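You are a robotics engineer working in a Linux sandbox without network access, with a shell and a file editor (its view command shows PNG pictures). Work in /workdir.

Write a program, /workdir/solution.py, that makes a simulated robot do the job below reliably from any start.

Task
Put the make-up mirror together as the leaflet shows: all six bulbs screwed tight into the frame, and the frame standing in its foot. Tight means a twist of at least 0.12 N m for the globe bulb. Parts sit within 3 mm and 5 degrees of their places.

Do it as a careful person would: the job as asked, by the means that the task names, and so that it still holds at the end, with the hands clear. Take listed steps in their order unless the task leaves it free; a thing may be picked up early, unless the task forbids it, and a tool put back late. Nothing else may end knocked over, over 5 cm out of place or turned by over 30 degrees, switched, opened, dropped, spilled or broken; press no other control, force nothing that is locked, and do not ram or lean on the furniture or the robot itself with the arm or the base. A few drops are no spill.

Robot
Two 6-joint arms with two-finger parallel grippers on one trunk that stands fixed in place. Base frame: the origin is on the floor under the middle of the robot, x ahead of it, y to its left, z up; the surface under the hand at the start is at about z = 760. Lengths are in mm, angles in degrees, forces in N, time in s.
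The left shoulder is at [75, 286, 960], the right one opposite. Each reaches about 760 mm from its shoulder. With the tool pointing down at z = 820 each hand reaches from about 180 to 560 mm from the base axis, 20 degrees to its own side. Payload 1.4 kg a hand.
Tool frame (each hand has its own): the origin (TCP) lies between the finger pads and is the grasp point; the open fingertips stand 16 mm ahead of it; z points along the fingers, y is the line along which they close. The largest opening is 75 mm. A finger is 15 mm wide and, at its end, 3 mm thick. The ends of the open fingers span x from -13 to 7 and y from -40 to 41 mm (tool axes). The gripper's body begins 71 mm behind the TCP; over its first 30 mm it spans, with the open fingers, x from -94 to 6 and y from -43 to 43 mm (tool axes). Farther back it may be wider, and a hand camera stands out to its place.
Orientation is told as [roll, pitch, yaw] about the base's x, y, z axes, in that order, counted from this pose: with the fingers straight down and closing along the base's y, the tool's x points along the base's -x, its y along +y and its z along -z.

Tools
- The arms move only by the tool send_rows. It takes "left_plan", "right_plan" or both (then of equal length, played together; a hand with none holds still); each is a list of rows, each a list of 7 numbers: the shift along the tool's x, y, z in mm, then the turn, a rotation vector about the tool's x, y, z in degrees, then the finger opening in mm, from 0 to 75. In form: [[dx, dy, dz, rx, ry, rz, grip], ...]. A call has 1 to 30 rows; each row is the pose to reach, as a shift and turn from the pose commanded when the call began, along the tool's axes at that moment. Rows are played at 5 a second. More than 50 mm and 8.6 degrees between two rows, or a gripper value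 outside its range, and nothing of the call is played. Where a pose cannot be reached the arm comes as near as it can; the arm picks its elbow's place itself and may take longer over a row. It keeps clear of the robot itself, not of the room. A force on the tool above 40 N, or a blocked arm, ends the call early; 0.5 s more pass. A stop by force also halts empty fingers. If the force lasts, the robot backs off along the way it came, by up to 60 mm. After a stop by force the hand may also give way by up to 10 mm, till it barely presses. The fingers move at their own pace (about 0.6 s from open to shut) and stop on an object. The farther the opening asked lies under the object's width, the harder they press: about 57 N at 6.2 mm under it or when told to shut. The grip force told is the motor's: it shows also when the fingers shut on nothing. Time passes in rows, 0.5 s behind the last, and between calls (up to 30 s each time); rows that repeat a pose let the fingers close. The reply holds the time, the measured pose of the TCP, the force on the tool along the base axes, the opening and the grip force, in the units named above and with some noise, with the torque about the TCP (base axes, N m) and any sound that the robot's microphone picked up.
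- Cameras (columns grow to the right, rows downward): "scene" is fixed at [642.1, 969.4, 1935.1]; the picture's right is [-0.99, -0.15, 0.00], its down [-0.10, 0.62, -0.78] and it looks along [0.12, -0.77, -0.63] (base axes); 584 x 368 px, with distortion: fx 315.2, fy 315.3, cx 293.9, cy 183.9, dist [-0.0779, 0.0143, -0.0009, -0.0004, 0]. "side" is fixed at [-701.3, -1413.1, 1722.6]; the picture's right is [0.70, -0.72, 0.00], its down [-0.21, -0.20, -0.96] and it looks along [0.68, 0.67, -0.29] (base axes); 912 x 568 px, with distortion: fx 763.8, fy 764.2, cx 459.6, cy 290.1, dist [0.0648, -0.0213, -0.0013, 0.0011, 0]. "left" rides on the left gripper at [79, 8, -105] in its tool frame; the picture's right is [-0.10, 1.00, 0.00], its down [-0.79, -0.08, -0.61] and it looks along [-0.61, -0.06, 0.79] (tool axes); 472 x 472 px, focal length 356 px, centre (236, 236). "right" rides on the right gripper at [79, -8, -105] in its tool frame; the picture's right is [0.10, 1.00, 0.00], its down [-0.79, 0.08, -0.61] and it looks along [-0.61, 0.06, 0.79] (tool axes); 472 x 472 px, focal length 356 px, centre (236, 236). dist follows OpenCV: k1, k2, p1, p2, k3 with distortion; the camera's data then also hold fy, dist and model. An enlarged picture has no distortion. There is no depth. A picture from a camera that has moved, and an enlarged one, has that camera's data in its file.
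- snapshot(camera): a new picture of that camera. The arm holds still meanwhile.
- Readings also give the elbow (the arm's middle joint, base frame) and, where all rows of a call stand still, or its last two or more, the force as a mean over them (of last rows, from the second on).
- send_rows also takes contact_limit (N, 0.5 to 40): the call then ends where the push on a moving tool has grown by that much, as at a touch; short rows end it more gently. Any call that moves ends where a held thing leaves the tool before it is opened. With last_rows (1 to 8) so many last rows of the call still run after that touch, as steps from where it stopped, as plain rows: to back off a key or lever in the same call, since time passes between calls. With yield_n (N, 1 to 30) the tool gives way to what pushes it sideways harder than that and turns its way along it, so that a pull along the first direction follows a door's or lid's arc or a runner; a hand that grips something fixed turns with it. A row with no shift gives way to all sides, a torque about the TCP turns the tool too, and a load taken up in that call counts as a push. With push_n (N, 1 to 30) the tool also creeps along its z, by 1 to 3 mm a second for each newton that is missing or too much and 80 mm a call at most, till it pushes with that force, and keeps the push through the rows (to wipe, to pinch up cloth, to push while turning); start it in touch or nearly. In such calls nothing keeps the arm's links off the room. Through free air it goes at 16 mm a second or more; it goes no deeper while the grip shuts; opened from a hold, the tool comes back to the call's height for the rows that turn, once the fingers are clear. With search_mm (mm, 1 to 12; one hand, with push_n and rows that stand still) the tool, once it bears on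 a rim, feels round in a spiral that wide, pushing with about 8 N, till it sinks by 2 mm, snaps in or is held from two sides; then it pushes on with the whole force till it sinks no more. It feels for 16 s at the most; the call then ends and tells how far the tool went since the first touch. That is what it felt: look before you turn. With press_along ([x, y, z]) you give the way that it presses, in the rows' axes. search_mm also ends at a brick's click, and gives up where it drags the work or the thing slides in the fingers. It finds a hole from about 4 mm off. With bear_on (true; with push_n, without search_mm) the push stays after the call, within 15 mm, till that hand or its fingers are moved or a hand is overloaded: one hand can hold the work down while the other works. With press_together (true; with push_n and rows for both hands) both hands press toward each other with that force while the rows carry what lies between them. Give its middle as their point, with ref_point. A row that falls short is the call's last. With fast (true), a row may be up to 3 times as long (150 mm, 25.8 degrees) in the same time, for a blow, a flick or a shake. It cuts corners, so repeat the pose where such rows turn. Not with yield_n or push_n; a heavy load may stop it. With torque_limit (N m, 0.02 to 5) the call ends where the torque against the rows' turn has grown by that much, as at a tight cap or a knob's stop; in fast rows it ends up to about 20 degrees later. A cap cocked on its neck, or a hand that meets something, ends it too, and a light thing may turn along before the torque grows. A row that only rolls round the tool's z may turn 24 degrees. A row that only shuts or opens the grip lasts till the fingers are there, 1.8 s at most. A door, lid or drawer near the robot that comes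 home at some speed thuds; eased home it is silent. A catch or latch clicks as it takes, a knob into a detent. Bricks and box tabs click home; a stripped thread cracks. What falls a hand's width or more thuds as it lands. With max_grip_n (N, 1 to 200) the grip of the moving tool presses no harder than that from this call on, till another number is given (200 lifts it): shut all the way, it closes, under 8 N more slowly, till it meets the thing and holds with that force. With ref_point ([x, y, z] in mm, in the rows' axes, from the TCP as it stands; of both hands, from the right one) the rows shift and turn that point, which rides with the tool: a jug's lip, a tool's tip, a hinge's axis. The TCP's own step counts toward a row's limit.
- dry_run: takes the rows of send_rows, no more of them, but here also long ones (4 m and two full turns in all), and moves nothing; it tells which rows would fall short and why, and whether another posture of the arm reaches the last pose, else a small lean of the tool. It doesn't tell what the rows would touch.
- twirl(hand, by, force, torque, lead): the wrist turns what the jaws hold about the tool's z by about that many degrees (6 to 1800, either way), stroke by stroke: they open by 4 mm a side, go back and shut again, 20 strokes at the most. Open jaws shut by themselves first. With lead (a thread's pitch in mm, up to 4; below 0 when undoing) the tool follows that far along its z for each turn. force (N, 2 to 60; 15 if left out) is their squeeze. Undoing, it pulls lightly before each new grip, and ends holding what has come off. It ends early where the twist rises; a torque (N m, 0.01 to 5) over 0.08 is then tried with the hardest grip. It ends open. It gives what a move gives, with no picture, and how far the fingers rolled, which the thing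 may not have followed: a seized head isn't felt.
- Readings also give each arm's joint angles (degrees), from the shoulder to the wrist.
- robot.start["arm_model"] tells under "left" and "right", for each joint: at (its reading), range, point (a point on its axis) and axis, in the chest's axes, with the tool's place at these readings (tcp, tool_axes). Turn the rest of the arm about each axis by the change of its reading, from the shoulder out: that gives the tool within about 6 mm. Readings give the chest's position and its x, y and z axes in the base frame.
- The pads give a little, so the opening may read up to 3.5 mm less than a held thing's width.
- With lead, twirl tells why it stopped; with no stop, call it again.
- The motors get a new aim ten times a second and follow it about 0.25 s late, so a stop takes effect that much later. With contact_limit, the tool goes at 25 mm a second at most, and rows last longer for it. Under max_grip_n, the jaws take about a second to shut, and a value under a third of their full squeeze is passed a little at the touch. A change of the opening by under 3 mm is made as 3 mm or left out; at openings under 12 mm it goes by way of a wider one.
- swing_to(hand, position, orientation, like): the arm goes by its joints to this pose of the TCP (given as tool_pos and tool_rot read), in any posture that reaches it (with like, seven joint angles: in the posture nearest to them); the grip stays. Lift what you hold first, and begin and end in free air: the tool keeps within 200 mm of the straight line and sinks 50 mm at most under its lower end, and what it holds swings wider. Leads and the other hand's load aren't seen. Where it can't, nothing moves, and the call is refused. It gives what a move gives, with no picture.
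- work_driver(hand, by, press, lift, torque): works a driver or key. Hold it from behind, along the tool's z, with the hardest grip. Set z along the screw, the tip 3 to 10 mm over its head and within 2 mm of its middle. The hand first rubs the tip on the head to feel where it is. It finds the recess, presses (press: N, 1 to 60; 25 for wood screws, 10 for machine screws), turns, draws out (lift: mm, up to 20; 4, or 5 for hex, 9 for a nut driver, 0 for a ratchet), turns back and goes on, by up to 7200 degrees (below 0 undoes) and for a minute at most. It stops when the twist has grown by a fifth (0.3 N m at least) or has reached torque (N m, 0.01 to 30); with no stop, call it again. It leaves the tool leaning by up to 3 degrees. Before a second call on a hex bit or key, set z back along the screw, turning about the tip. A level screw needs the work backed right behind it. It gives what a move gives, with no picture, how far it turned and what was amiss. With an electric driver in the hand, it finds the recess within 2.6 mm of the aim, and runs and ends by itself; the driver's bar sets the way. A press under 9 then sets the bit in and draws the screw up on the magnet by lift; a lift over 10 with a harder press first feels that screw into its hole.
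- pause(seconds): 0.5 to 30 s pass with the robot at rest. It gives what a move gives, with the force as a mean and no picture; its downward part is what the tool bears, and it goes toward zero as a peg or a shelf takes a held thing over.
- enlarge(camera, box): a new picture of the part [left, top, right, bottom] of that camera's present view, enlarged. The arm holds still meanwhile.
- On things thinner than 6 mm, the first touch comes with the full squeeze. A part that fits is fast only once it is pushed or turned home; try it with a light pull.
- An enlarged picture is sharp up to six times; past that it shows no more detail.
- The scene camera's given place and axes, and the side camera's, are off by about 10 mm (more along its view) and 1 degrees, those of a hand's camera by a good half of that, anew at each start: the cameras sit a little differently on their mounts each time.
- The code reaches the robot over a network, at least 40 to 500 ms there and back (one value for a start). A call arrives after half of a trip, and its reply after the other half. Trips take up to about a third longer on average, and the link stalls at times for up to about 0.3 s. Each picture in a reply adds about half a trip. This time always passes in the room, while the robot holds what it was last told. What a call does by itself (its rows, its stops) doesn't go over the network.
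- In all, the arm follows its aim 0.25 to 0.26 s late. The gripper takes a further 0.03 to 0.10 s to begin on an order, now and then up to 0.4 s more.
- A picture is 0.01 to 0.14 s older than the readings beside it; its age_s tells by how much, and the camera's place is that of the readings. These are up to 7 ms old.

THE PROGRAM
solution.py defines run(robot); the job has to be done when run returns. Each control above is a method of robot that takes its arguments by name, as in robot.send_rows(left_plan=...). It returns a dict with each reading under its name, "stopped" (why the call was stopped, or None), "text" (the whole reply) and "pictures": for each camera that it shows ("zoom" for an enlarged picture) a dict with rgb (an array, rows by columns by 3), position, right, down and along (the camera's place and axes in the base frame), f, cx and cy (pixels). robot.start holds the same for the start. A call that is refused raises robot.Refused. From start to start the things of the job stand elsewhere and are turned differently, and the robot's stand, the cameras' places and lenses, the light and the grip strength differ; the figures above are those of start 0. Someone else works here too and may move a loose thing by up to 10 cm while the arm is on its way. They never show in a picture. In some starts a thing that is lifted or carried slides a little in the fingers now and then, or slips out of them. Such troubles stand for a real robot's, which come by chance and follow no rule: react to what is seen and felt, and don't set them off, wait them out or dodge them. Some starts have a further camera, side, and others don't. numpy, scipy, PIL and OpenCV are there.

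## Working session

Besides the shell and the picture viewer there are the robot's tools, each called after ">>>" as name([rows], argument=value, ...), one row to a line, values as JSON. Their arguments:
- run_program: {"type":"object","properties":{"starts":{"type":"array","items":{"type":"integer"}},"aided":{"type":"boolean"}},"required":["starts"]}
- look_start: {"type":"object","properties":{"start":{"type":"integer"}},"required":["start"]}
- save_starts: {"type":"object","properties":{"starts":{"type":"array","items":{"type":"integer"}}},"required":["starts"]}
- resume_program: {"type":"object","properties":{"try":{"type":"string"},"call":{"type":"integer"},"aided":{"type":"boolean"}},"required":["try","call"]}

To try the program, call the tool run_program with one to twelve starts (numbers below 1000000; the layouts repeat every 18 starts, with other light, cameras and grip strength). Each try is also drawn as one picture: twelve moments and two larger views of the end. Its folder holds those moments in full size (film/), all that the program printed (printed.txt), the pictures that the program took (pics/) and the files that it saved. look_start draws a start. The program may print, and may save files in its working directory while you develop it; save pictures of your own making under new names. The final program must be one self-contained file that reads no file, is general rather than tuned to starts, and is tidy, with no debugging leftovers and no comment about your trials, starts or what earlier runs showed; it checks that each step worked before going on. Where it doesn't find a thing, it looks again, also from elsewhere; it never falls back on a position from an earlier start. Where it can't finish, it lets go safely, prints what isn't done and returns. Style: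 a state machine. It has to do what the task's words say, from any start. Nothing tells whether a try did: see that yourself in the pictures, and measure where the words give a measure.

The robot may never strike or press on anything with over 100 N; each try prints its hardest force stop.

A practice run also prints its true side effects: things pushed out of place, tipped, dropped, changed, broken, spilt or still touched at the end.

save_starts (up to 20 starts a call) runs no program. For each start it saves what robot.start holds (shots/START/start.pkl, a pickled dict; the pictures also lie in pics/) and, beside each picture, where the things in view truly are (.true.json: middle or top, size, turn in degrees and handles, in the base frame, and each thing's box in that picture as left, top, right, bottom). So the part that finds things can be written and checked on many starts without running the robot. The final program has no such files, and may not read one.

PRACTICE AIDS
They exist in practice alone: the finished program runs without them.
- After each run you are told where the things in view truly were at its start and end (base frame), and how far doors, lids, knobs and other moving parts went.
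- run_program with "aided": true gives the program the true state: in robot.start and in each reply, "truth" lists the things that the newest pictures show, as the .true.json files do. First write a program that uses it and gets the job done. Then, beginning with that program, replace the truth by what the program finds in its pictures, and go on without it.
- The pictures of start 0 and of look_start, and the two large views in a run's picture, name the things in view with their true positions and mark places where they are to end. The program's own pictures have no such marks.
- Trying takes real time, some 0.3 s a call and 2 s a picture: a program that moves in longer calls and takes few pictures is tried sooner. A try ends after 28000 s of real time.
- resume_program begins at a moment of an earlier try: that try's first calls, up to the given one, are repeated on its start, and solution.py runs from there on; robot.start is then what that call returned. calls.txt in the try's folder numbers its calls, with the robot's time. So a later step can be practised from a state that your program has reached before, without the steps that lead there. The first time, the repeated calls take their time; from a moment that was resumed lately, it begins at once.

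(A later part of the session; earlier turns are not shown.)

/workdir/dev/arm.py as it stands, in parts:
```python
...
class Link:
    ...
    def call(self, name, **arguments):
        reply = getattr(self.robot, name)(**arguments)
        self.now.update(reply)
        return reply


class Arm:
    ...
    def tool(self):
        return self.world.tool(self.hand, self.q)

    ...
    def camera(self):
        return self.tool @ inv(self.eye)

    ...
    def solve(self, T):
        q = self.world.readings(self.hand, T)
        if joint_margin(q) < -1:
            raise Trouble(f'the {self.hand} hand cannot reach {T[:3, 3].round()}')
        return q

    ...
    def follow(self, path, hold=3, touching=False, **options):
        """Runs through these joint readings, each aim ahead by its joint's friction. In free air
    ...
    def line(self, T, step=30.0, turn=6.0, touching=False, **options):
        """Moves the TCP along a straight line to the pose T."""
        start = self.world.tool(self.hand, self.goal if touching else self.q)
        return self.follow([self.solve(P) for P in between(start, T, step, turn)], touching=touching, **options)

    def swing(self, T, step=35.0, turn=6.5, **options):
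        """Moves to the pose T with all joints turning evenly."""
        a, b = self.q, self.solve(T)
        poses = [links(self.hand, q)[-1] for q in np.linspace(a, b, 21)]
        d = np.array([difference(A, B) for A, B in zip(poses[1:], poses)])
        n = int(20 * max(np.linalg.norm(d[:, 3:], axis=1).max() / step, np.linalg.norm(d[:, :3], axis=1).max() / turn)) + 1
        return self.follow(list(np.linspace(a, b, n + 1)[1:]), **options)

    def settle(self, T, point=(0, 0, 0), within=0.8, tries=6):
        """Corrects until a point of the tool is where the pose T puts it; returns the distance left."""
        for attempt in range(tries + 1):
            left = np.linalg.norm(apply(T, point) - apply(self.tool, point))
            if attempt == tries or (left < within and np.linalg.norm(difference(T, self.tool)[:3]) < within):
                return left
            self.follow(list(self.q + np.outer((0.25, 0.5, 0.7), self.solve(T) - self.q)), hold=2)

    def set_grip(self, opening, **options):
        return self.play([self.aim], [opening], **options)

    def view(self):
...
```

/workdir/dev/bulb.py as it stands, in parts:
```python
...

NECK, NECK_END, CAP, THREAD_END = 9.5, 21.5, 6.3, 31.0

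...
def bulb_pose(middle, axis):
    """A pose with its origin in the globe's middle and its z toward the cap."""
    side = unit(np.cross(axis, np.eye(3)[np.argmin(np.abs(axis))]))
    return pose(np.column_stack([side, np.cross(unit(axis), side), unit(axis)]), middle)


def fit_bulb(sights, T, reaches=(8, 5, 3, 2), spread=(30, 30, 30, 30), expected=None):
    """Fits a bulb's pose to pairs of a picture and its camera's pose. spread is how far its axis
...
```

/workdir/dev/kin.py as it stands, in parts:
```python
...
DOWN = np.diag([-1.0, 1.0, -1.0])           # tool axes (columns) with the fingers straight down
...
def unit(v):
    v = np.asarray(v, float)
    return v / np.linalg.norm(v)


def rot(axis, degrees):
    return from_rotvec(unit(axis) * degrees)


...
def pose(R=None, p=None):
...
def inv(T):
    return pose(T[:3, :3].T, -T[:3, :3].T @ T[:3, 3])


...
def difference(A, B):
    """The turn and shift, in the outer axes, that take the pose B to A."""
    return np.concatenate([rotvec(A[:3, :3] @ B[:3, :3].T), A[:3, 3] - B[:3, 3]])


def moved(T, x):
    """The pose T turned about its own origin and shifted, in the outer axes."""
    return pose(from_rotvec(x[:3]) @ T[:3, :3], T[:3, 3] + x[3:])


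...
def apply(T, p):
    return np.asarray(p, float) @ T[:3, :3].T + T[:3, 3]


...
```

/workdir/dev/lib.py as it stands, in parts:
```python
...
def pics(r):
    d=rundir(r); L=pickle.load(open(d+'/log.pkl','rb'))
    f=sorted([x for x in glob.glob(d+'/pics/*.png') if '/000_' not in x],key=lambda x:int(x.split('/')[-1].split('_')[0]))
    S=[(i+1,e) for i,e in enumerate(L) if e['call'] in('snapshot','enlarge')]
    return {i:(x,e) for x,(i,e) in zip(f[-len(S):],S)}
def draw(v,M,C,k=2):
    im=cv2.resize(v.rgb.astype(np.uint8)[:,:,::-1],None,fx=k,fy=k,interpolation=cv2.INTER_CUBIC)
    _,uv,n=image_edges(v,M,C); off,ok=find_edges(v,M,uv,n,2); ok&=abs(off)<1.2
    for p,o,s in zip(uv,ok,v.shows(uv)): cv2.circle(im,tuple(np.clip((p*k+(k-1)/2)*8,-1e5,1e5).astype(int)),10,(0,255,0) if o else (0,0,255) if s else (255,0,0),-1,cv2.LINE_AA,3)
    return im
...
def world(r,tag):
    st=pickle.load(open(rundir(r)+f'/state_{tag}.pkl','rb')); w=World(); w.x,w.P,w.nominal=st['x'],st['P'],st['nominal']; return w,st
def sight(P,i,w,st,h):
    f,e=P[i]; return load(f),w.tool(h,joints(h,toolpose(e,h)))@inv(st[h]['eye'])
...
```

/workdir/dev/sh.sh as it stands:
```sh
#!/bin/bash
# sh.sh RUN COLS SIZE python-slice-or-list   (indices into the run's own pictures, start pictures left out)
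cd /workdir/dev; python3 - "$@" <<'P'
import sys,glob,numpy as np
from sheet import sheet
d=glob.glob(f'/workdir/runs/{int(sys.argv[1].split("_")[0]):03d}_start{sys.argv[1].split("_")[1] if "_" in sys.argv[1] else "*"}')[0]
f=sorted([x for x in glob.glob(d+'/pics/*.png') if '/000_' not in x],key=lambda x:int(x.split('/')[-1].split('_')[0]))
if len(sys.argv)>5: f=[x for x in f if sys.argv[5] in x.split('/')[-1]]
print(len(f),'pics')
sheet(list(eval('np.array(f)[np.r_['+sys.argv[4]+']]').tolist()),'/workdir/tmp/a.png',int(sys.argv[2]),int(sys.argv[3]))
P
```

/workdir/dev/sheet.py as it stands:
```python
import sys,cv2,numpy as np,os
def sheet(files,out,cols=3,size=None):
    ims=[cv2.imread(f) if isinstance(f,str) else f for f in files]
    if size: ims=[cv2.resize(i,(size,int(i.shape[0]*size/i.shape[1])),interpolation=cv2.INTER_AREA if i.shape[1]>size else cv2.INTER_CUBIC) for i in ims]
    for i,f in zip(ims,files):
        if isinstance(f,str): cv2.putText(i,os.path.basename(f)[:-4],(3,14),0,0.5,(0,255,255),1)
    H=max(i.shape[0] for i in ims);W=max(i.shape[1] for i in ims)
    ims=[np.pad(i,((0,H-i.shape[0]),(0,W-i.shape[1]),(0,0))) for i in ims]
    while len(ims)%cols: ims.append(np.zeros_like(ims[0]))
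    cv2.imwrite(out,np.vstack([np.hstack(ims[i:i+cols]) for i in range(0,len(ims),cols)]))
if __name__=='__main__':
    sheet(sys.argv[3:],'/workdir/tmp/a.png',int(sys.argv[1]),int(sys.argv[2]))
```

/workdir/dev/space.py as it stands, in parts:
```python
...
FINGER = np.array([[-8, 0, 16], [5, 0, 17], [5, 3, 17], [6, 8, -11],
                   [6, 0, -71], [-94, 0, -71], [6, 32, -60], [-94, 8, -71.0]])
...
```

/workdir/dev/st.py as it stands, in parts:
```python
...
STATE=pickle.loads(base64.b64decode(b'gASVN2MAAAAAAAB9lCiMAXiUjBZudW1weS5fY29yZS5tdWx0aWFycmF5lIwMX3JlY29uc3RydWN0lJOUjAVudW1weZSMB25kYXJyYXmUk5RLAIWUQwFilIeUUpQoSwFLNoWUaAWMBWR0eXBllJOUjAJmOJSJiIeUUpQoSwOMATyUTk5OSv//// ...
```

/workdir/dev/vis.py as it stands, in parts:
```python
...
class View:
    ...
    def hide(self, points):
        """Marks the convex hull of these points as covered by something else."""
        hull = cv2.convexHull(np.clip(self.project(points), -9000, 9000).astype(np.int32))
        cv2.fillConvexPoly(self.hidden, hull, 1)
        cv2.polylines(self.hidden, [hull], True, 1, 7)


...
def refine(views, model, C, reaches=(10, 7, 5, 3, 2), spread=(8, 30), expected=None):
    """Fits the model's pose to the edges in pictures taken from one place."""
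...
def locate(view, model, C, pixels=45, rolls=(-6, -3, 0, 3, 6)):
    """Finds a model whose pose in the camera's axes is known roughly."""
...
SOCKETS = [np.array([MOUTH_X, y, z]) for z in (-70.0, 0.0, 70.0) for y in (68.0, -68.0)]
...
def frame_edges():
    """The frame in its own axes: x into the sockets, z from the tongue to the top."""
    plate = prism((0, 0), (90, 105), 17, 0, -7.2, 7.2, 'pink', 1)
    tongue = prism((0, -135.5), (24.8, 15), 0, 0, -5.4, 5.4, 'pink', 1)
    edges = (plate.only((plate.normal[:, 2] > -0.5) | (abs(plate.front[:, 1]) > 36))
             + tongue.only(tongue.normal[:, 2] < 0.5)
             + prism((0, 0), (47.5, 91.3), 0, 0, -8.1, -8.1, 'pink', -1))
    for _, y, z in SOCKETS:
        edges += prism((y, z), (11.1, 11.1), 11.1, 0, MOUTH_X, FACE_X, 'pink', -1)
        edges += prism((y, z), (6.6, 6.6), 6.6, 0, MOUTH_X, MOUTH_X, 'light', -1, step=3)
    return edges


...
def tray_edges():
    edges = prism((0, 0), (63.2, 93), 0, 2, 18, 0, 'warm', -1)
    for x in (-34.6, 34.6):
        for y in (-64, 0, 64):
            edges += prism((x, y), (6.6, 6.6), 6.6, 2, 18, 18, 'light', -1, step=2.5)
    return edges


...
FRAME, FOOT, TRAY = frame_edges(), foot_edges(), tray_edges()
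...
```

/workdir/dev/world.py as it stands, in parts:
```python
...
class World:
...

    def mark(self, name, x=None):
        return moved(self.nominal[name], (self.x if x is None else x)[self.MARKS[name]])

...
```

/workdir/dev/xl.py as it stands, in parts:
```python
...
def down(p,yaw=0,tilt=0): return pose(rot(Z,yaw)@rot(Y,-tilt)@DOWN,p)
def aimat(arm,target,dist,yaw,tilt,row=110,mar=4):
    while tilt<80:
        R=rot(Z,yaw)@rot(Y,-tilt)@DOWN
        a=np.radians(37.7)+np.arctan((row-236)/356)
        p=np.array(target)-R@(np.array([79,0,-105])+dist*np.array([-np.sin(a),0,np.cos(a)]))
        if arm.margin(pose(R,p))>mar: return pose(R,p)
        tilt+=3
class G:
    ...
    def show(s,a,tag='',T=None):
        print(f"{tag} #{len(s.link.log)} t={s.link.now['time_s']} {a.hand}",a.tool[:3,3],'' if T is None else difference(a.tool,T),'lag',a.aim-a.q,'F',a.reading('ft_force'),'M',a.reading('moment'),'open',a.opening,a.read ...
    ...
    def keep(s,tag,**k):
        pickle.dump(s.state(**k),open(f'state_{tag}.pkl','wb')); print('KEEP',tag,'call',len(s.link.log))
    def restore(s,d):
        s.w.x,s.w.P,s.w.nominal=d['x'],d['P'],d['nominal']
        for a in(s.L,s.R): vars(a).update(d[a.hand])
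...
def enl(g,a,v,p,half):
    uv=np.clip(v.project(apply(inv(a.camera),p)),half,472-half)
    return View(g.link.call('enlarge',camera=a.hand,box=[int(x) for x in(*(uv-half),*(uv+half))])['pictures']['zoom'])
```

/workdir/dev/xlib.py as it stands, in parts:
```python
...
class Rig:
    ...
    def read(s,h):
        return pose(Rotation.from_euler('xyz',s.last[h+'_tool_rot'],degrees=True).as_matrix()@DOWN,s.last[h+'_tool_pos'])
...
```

View /workdir/tmp/a.png

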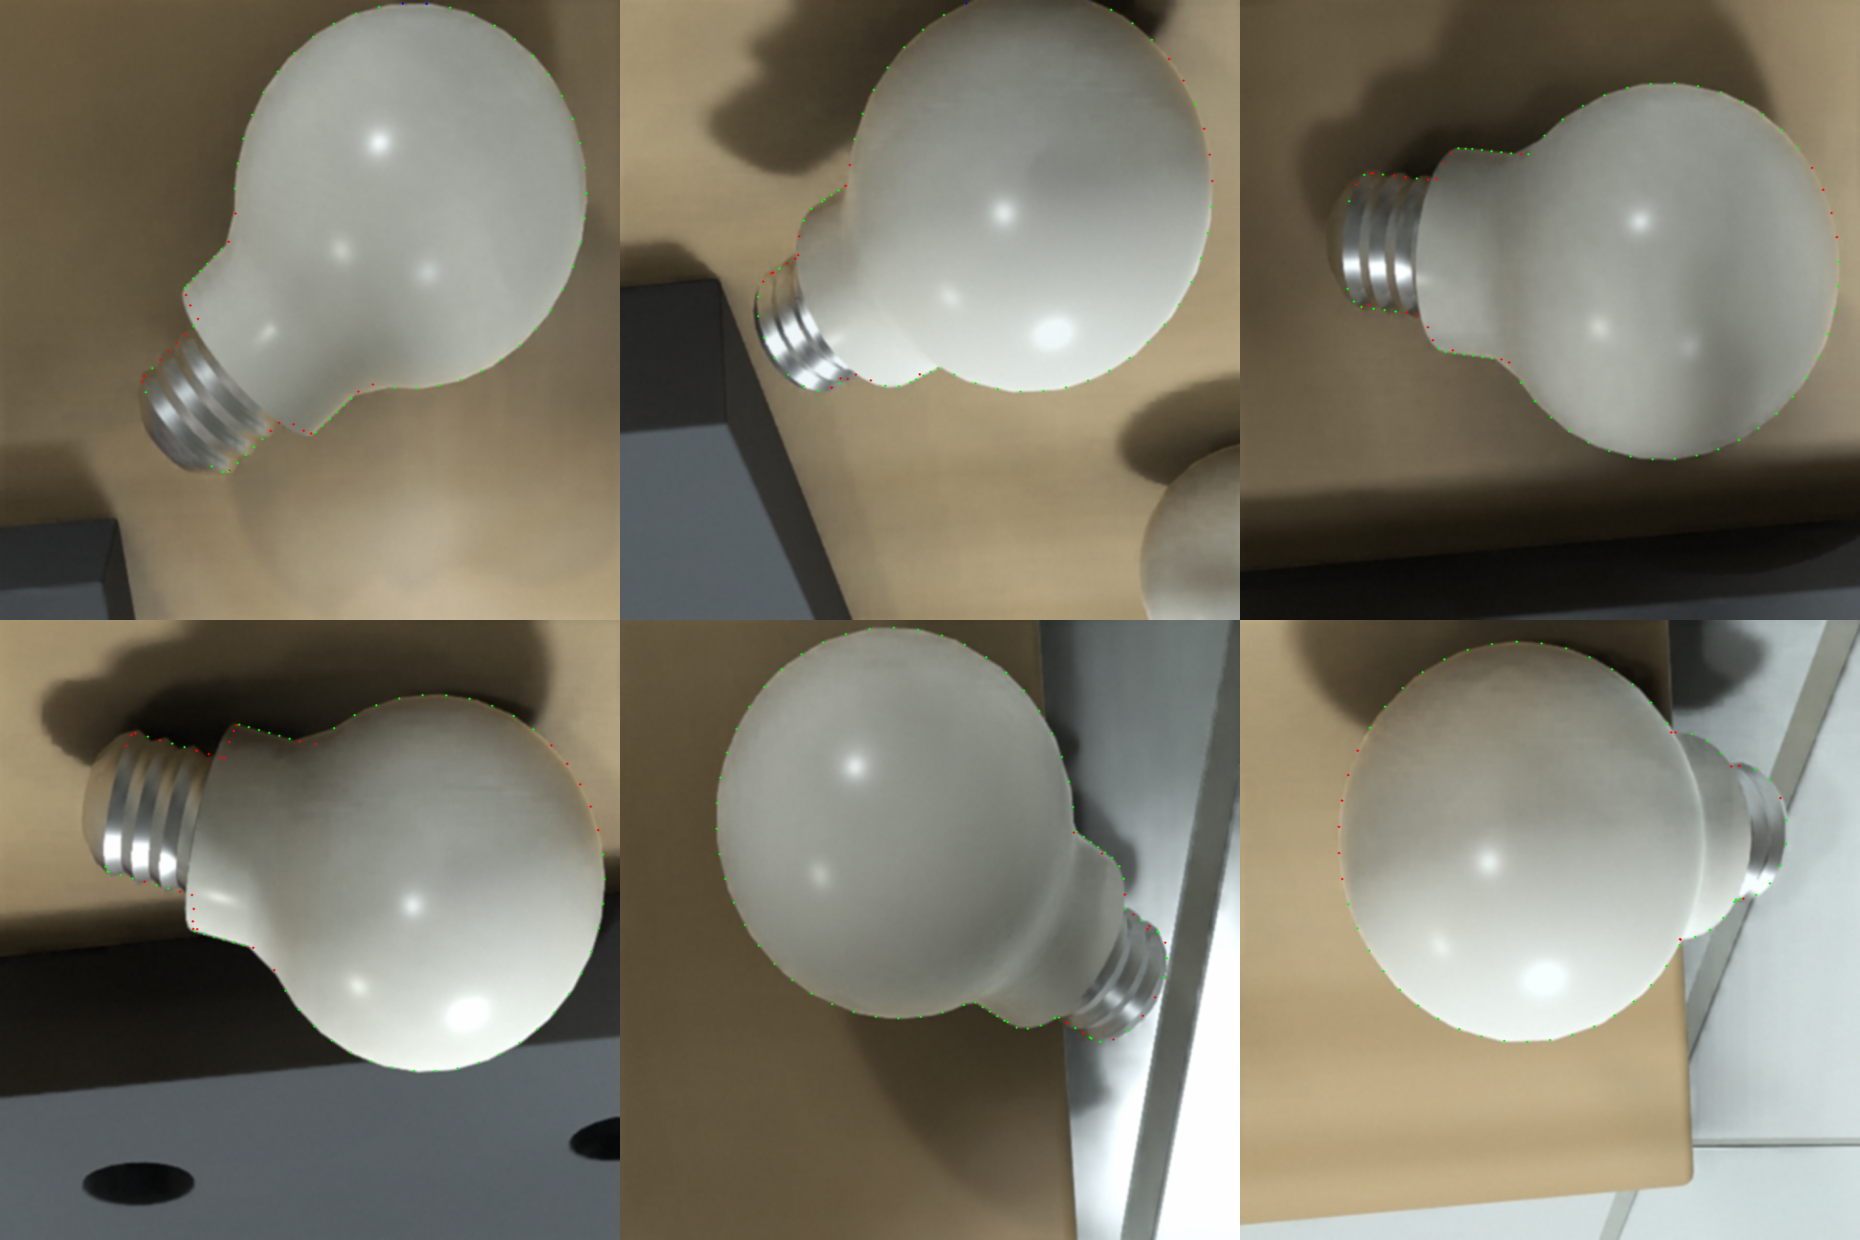

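```bash
cd /workdir/dev && sed -i 's/NECK, NECK_END, CAP, THREAD_END = 9.5, 21.5, 6.3, 31.0/NECK, NECK_END, CAP, THREAD_END = 9.4, 22.0, 6.3, 31.0/' bulb.py && python3 - <<'E'
s=open('vis.py').read()
s=s.replace("(63.2, 93)","(64.1, 94.4)").replace("(-34.6, 34.6)","(-35, 35)").replace("(-64, 0, 64)","(-65, 0, 65)")
open('vis.py','w').write(s)
s=open('world.py').read()
s=s.replace('''    def mark(self''','''    def loosen(self, name, spread):
        """Allows that a landmark has moved by about so much."""
        s = self.MARKS[name]
        self.P[s, s] += np.diag(np.square(spread))

    def mark(self''')
open('world.py','w').write(s)
E
cat >> xl.py <<'E'
def azel(T): a=T[:3,2]; return np.degrees([np.arctan2(a[1],a[0]),np.arcsin(a[2])])
def dirn(az,el): return rot(Z,az)@rot(Y,-el)@X
def tr(g,tag,key='pink',cam='side'):
    if cam: g.link.call('snapshot',camera=cam)
    print(tag,[(t['name'][-5:],t['centre'],t['yaw'],t['tilt']) for t in g.link.now['truth'] if key in t['name'] or ('bulb' in t['name'] and t['centre'][2]>830)])
HELD=np.array([-3,0,5.])
def holdpose(F,sock,out,alpha,roll):
    R=F[:3,:3]@rot(X,roll)@rot(Y,alpha-90)@DOWN
    return pose(R,apply(F,sock-[out,0,0])-R@HELD)
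E
./res.sh 15 looked; cat > e8.py <<'E'
def main(g):
    L,R,w=g.L,g.R,g.w
    g.restore(STATE); F=w.mark('frame')
    w.loosen('tray',[.2,.2,.2,5,5,0]); w.P[9:12,9:12]+=np.eye(3)*25
    g.swing(L,aimat(L,(415,165,787),300,10,20),F); g.mark(L,'tray')
    Bp=bulb_pose((409,318,786),dirn(47,-21))
    def grasp(Bp):
        az,el=azel(Bp); Rm=rot(Z,az)@rot(Y,-42)@DOWN
        return pose(Rm,Bp[:3,3]-Rm@HELD)
    L.grip=55.
    g.swing(L,aimat(L,Bp[:3,3],200,0,5),F); S=[(L.view(),L.camera)]; Bp,s1,s2=fit_bulb(S,Bp,(14,8,5,3,2)); print(Bp[:3,3],azel(Bp),s1,s2)
    g.swing(L,grasp(Bp)@pose(None,(0,0,-50)),F); S+=[(L.view(),L.camera)]; Bp,s1,s2=fit_bulb(S,Bp); print(Bp[:3,3],azel(Bp),s1,s2)
    T=grasp(Bp); L.line(T@pose(None,(0,0,-12)),step=10); L.line(T,step=4); L.settle(T,within=1,tries=3); g.show(L,'at',T)
    def inhand(HB):
        v=L.view(); HB,s1,s2=fit_bulb([(v,inv(L.eye))],HB,spread=(.1,9,9,9)); print('inhand',HB[:3,3],s1,L.opening); return HB
    HB=inhand(inv(L.tool)@Bp)
    L.set_grip(0,max_grip_n=12); g.show(L,'shut',T); HB=inhand(HB)
    L.line(moved(T,[0,0,0,0,0,60]),step=15); HB=inhand(HB); print('axis',HB[:3,2])
    sock=SOCKETS[0]; alpha=np.degrees(np.arctan2(-HB[0,2],HB[2,2]))
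    g.swing(L,down([320,200,950],0,50),F)
    g.swing(L,holdpose(F,sock,110,alpha,-30),F); g.mark(L,'frame')
    g.swing(R,aimat(R,apply(F,sock-[20,0,0]),330,62,45,row=110),F); g.mark(R,'frame')
    F=w.mark('frame'); L.line(holdpose(F,sock,44,alpha,-30),step=15); g.mark(L,'frame'); F=w.mark('frame'); L.settle(holdpose(F,sock,44,alpha,-30))
    HB=inhand(HB); v=R.view(); z=enl(g,R,v,apply(F,sock),50)
    print('believed',(inv(F)@L.tool@HB)[:3,2:].T-[[0,0,0],sock])
    tr(g,'',cam=None)
    g.keep('before',HB=HB,alpha=alpha)
E
./mk.sh kin.py vis.py bulb.py space.py world.py arm.py xl.py st.py e8.py
```

```text
(no output)
```

>>> resume_program(try="015_start0", call=110, aided=true)

```text
start 0: the program ran to its end; ended at 198 s after 32 calls; force stops 0; side effects: glam bulb0 is still touched; picture: runs/016_start0/film.png
truly, at the start (base frame, mm): pink mirror frame middle [415.0, -308.0, 818.0], turned 180.0 degrees; globe bulb middle [417.0, 321.0, 782.0], turned 10.0 degrees; globe bulb middle [315.0, 122.0, 783.0], turned -58.0 degrees; globe bulb middle [320.0, 279.0, 785.0], turned 38.0 degrees; globe bulb middle [499.0, 134.0, 783.0], turned 52.0 degrees; globe bulb middle [381.0, -57.0, 786.0], turned 96.0 degrees; globe bulb middle [317.0, -59.0, 786.0], turned -93.0 degrees; mirror kit board middle [415.0, -70.0, 782.0], turned -90.0 degrees; pink mirror foot middle [475.0, -70.0, 785.0], turned -90.0 degrees; mirror kit leaflet middle [643.0, -70.0, 893.0], turned -90.0 degrees
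truly, at the end (base frame, mm): pink mirror frame middle [467.0, -70.0, 904.0], turned -90.0 degrees; globe bulb middle [421.0, -4.0, 854.0], turned 75.0 degrees; globe bulb middle [315.0, 122.0, 783.0], turned -58.0 degrees; globe bulb middle [320.0, 279.0, 785.0], turned 38.0 degrees; globe bulb middle [499.0, 134.0, 783.0], turned 52.0 degrees; globe bulb middle [381.0, -57.0, 786.0], turned 96.0 degrees; globe bulb middle [317.0, -59.0, 786.0], turned -93.0 degrees; mirror kit board middle [415.0, -70.0, 782.0], turned -90.0 degrees; pink mirror foot middle [476.0, -70.0, 785.0], turned -90.0 degrees; mirror kit leaflet middle [643.0, -70.0, 893.0], turned -90.0 degrees; lipstick cap middle [788.0, -44.0, 806.0], turned 174.0 degrees; lipstick cap middle [787.0, -69.0, 816.0], turned 172.0 degrees; eye pencil middle [769.0, -168.0, 835.0], turned -89.0 degrees; lipstick cap middle [812.0, -47.0, 808.0], turned 169.0 degrees; lip crayon middle [794.0, -167.0, 827.0], turned -91.0 degrees; blusher brush middle [814.0, -171.0, 833.0], turned -89.0 degrees
  mark #2 left tray share 0.91 n 187 dist 0.9 res [ 0.03 -0.04 -0.03  0.05  0.01 -0.05]
[407.66 318.21 786.64] [ 47.85 -17.61] 0.9 0.6666666666666666
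[407.56 318.26 786.57] [ 46.63 -19.87] 0.7011494252873564 0.8378378378378378
at #11 t=168.9 left [403.63 314.08 787.5 ] [-0.11 -0.08 -0.35 -0.1  -0.13 -0.78] lag [-0.14  0.08  0.1   0.21 -0.07 -0.03] F [1.5, -1.6, 0.4] M [0.07, -0.01, -0.01] open 55.0 0.1
inhand [-5.36  1.24  7.92] 0.75 55.0
shut #13 t=171.5 left [402.71 314.65 787.03] [-0.1   0.1  -0.21 -1.02  0.45 -1.25] lag [-0.07  0.06  0.06  0.04 -0.09 -0.11] F [0.2, -1.2, -0.3] M [0.01, -0.03, 0.03] open 32.0 16.2
inhand [-5.66  0.08  6.94] 0.6428571428571429 32.0
inhand [-5.82 -0.14  7.  ] 0.9310344827586207 32.0
axis [-0.47  0.01  0.88]
  mark #19 left frame share 0.58 n 179 dist 4.8 res [-0.06  0.27  1.71 -1.4   0.28  0.56]
  mark #21 right frame share 0.76 n 287 dist 3.4 res [ 0.04 -0.01  0.13 -0.36  1.08  0.34]
  mark #23 left frame share 0.51 n 76 dist 4.4 res [ 0.13  0.39 -0.12  1.13  0.74  0.64]
inhand [-3.56  0.2   7.22] 0.7857142857142857 32.0
believed [[  1.     0.     0.  ]
 [-41.18  -0.93   0.33]]
 [('frame', [467.0, -70.0, 904.0], -90.0, 91), (' bulb', [421.0, -4.0, 854.0], 75.0, 87), (' foot', [476.0, -70.0, 785.0], -90.0, 0)]
KEEP before call 32
KEEP end call 32
```

```bash
cd /workdir/dev && ./sh.sh 16 4 470 '-10,-9,-8,-7,-6,-5,-4,-3,-2,-1'
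```

```text
13 pics
```

View /workdir/tmp/a.png

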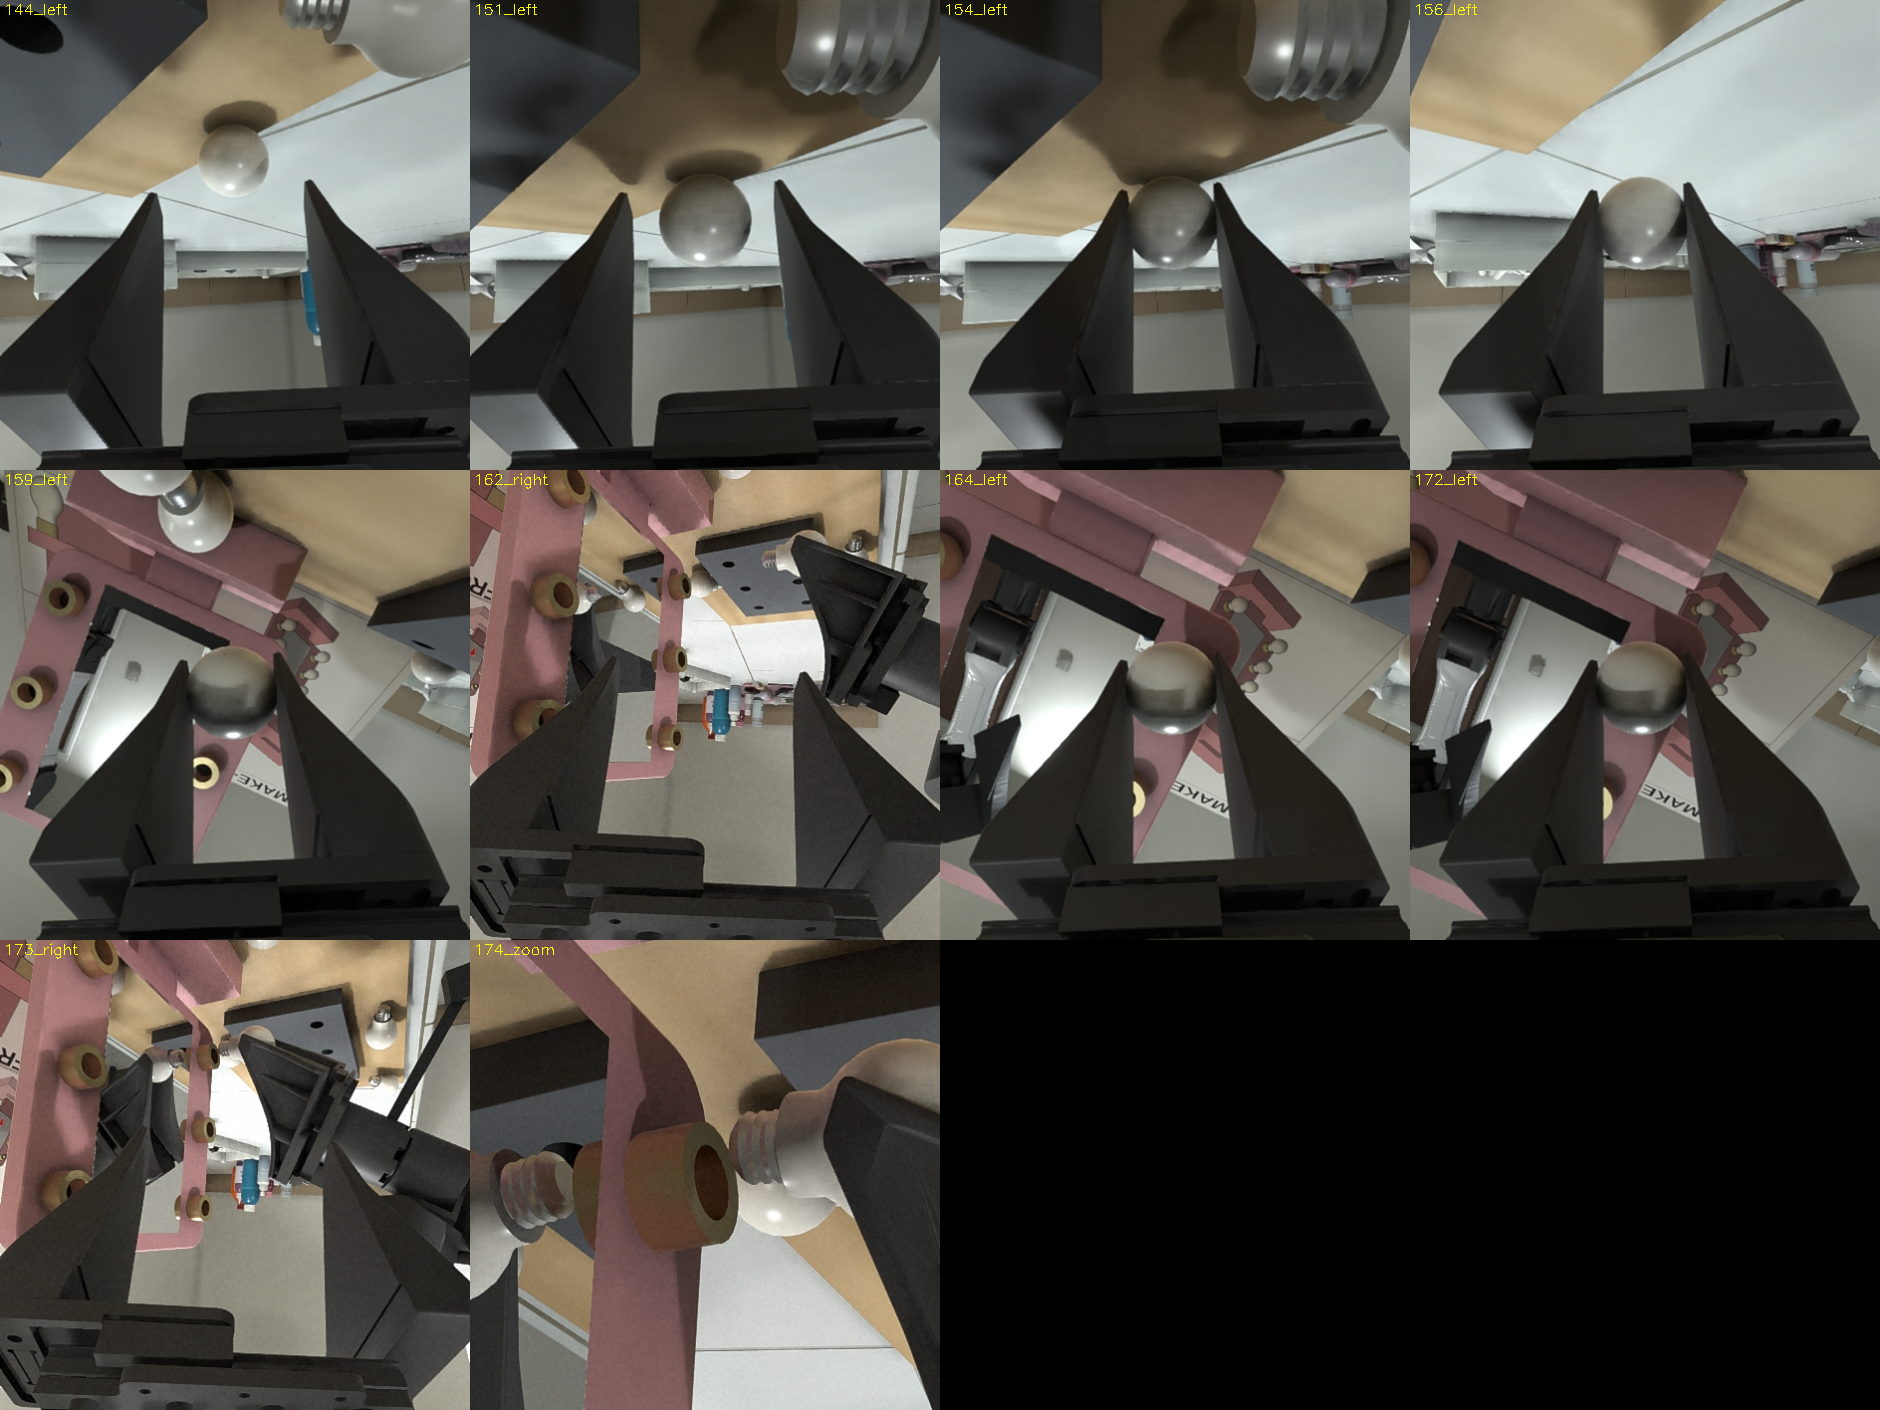

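```bash
cd /workdir/dev && cat >> lib.py <<'E'
def hidden(v,eye,opening):
    for side in (1,-1):
        finger=(FINGER+[0,opening/2,0])*[1,side,1]; v.hide(apply(eye,finger[:6])); v.hide(apply(eye,finger[[0,3,4,5,6,7]]))
    v.hide(apply(eye,[[x,y,z] for x in(-94,4) for y in(-70,70) for z in(-62,-75)])); return v
E
cat > t1.py <<'E'
from lib import *
P=pics(16); w,st=world(16,'end'); print(list(P))
ims=[]
for i,h in((19,'left'),(30,'left'),(31,'right')):
    v,cam=sight(P,i,w,st,h); hidden(v,st[h]['eye'],P[i][1][h+'_opening'])
    f=locate(v,FRAME,inv(cam)@w.mark('frame')); print(f.share,f.count,difference(cam@f.C,w.mark('frame')),np.sqrt(np.diag(f.covariance)))
    ims.append(draw(v,FRAME,f.C))
v,cam=sight(P,32,w,st,'right'); ims.append(draw(v,FRAME,f.C))
sheet(ims,'../tmp/a.png',2,900)
E
python3 t1.py
```

```text
[2, 4, 6, 12, 14, 16, 19, 21, 23, 30, 31, 32]
0.5811688311688312 179 [-0.1   0.28  1.67 -2.35 -0.75 -0.05] [0.25 0.36 0.13 0.14 0.13 0.44]
0.5306122448979592 78 [0.07 0.19 0.1  0.76 0.3  1.79] [0.6  0.67 0.21 0.15 0.2  0.6 ]
0.726790450928382 274 [-0.02 -0.07  0.01 -0.32  0.87  0.61] [0.13 0.11 0.08 0.12 0.13 0.37]
```

View /workdir/tmp/a.png

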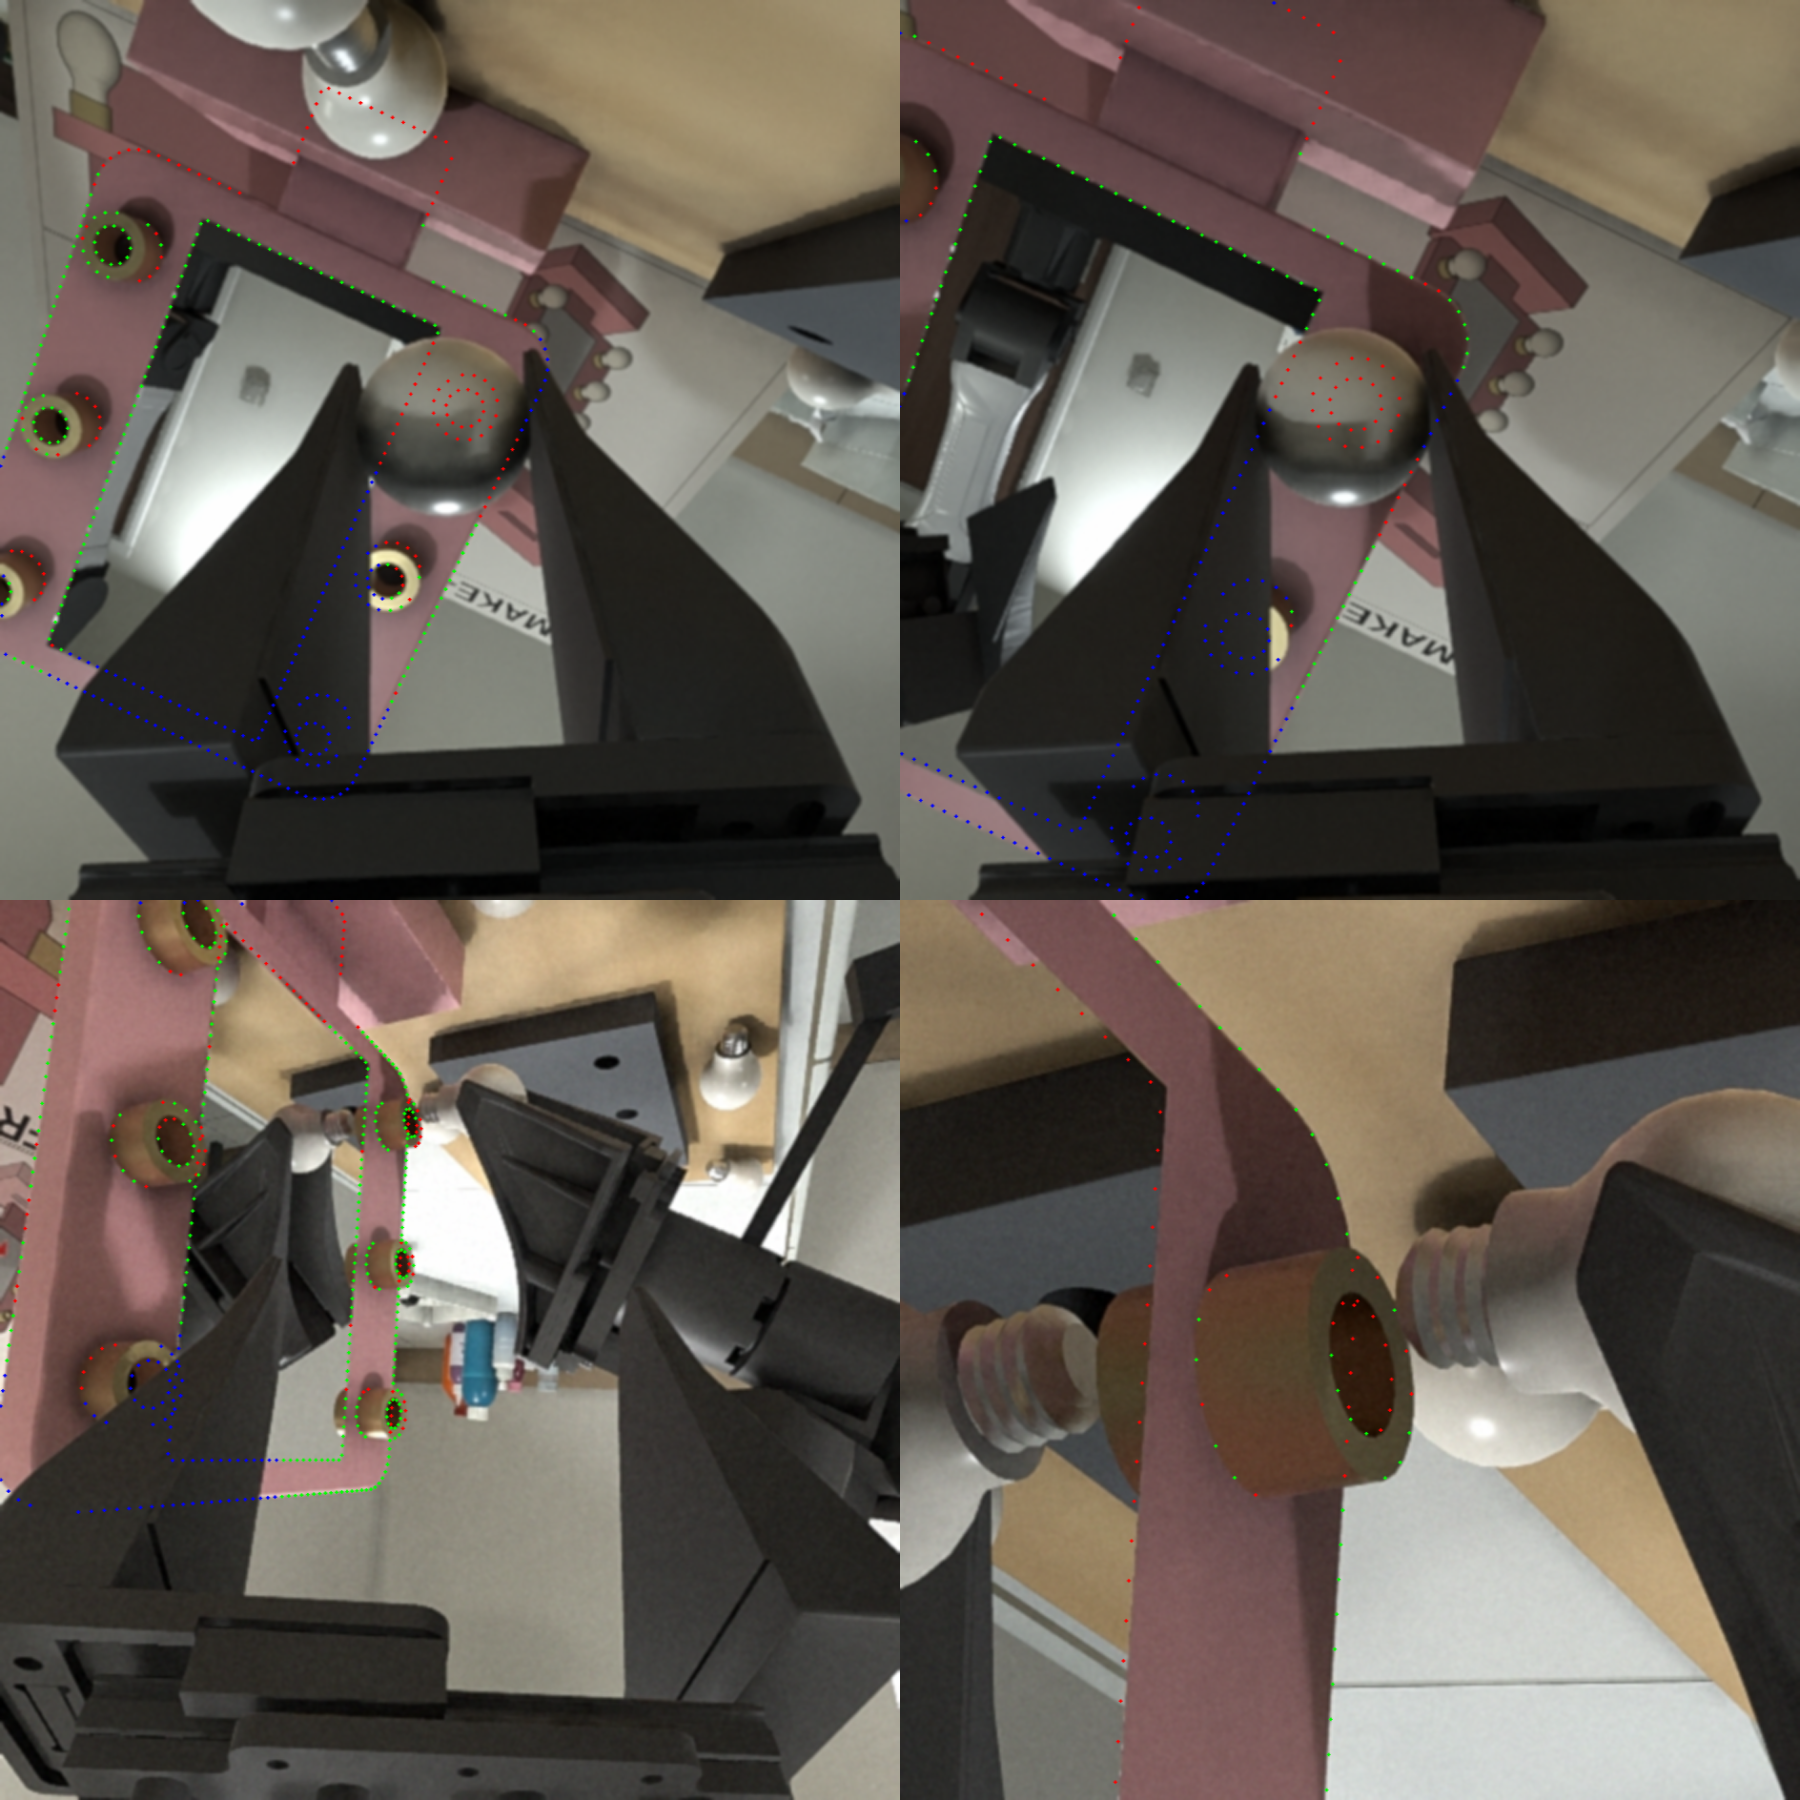

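```bash
cd /workdir/dev && sed -i "s/0, 0, -8.1, -8.1, 'pink', -1/0, 0, -8.7, -8.7, 'pink', -1/" vis.py && cat >> xl.py <<'E'
def hidefinger(v,C,opening,sides):
    for side in sides:
        finger=(FINGER+[0,opening/2,0])*[1,side,1]; v.hide(apply(C,finger[:6])); v.hide(apply(C,finger[[0,3,4,5,6,7]]))
def seebulb(g,sock,HB,left=True,tag=''):
    L,R,w=g.L,g.R,g.w; F=w.mark('frame')
    v=R.view(); z=enl(g,R,v,apply(F,sock-[18,0,0]),55)
    for u in(v,z): hidefinger(u,inv(R.camera)@L.tool,L.opening,[1 if (inv(L.tool)@R.camera)[1,3]>0 else -1])
    f=refine([v],FRAME,inv(R.camera)@F); f=refine([v,z],FRAME,f.C,(4,3,2,2))
    S=[(z,inv(f.C))]
    B0=inv(F)@L.tool@HB
    if left:
        u=L.view(); fl=refine([u],FRAME,inv(L.camera)@F,spread=(.7,3)); S.append((u,inv(fl.C)))
    B,s1,s2=fit_bulb(S,B0,(20,12,8,5,3,2),(10,5,5,5))
    print(tag,'bulb',B[:3,3]-sock,'tip',apply(B,(0,0,34))-sock,azel(B),f'{s1:.2f} {s2:.2f} frame',difference(R.camera@f.C,F))
    return B,R.camera@f.C
E
./res.sh 16 before; cat > e9.py <<'E'
def main(g):
    L,R,w=g.L,g.R,g.w
    g.restore(STATE); F=w.mark('frame'); HB=STATE['HB']; sock=SOCKETS[0]
    B,_=seebulb(g,sock,HB); HB=inv(L.tool)@F@B; print('HB',HB[:3,2:].T)
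    def at(out,roll,dy=0,dz=0):
        Bm=F@pose(rot(X,roll),sock+[-out,dy,dz])
        z=HB[:3,2]; y=unit(Y-z*z[1])
        return Bm@inv(pose(np.column_stack([z,y,np.cross(z,y)]),HB[:3,3]))
    tip=apply(HB,(0,0,34))
    L.line(at(38,-45),step=5,turn=4); L.settle(at(38,-45),tip,.6)
    B,_=seebulb(g,sock,HB); HB=inv(L.tool)@F@B
    L.settle(at(37,-45),tip,.6)
    B,_=seebulb(g,sock,HB)
    g.keep('hover',HB=HB)
    for out in(33,30,27):
        L.line(at(out,-45),step=1.5,touching=True); g.show(L,f'out{out}',at(out,-45)); seebulb(g,sock,HB); tr(g,'',cam=None)
    g.keep('pushed',HB=HB)
    for r0 in(-45,-5):
        L.follow([L.solve(at(27,r)) for r in np.linspace(r0,r0+40,11)[1:]],touching=True); g.show(L,'turn',at(27,r0+40)); seebulb(g,sock,HB,False); tr(g,'',cam=None)
    g.keep('turned',HB=HB)
    L.set_grip(44); seebulb(g,sock,HB,False); tr(g,'',cam=None)
E
./mk.sh kin.py vis.py bulb.py space.py world.py arm.py xl.py st.py e9.py
```

```text
(no output)
```

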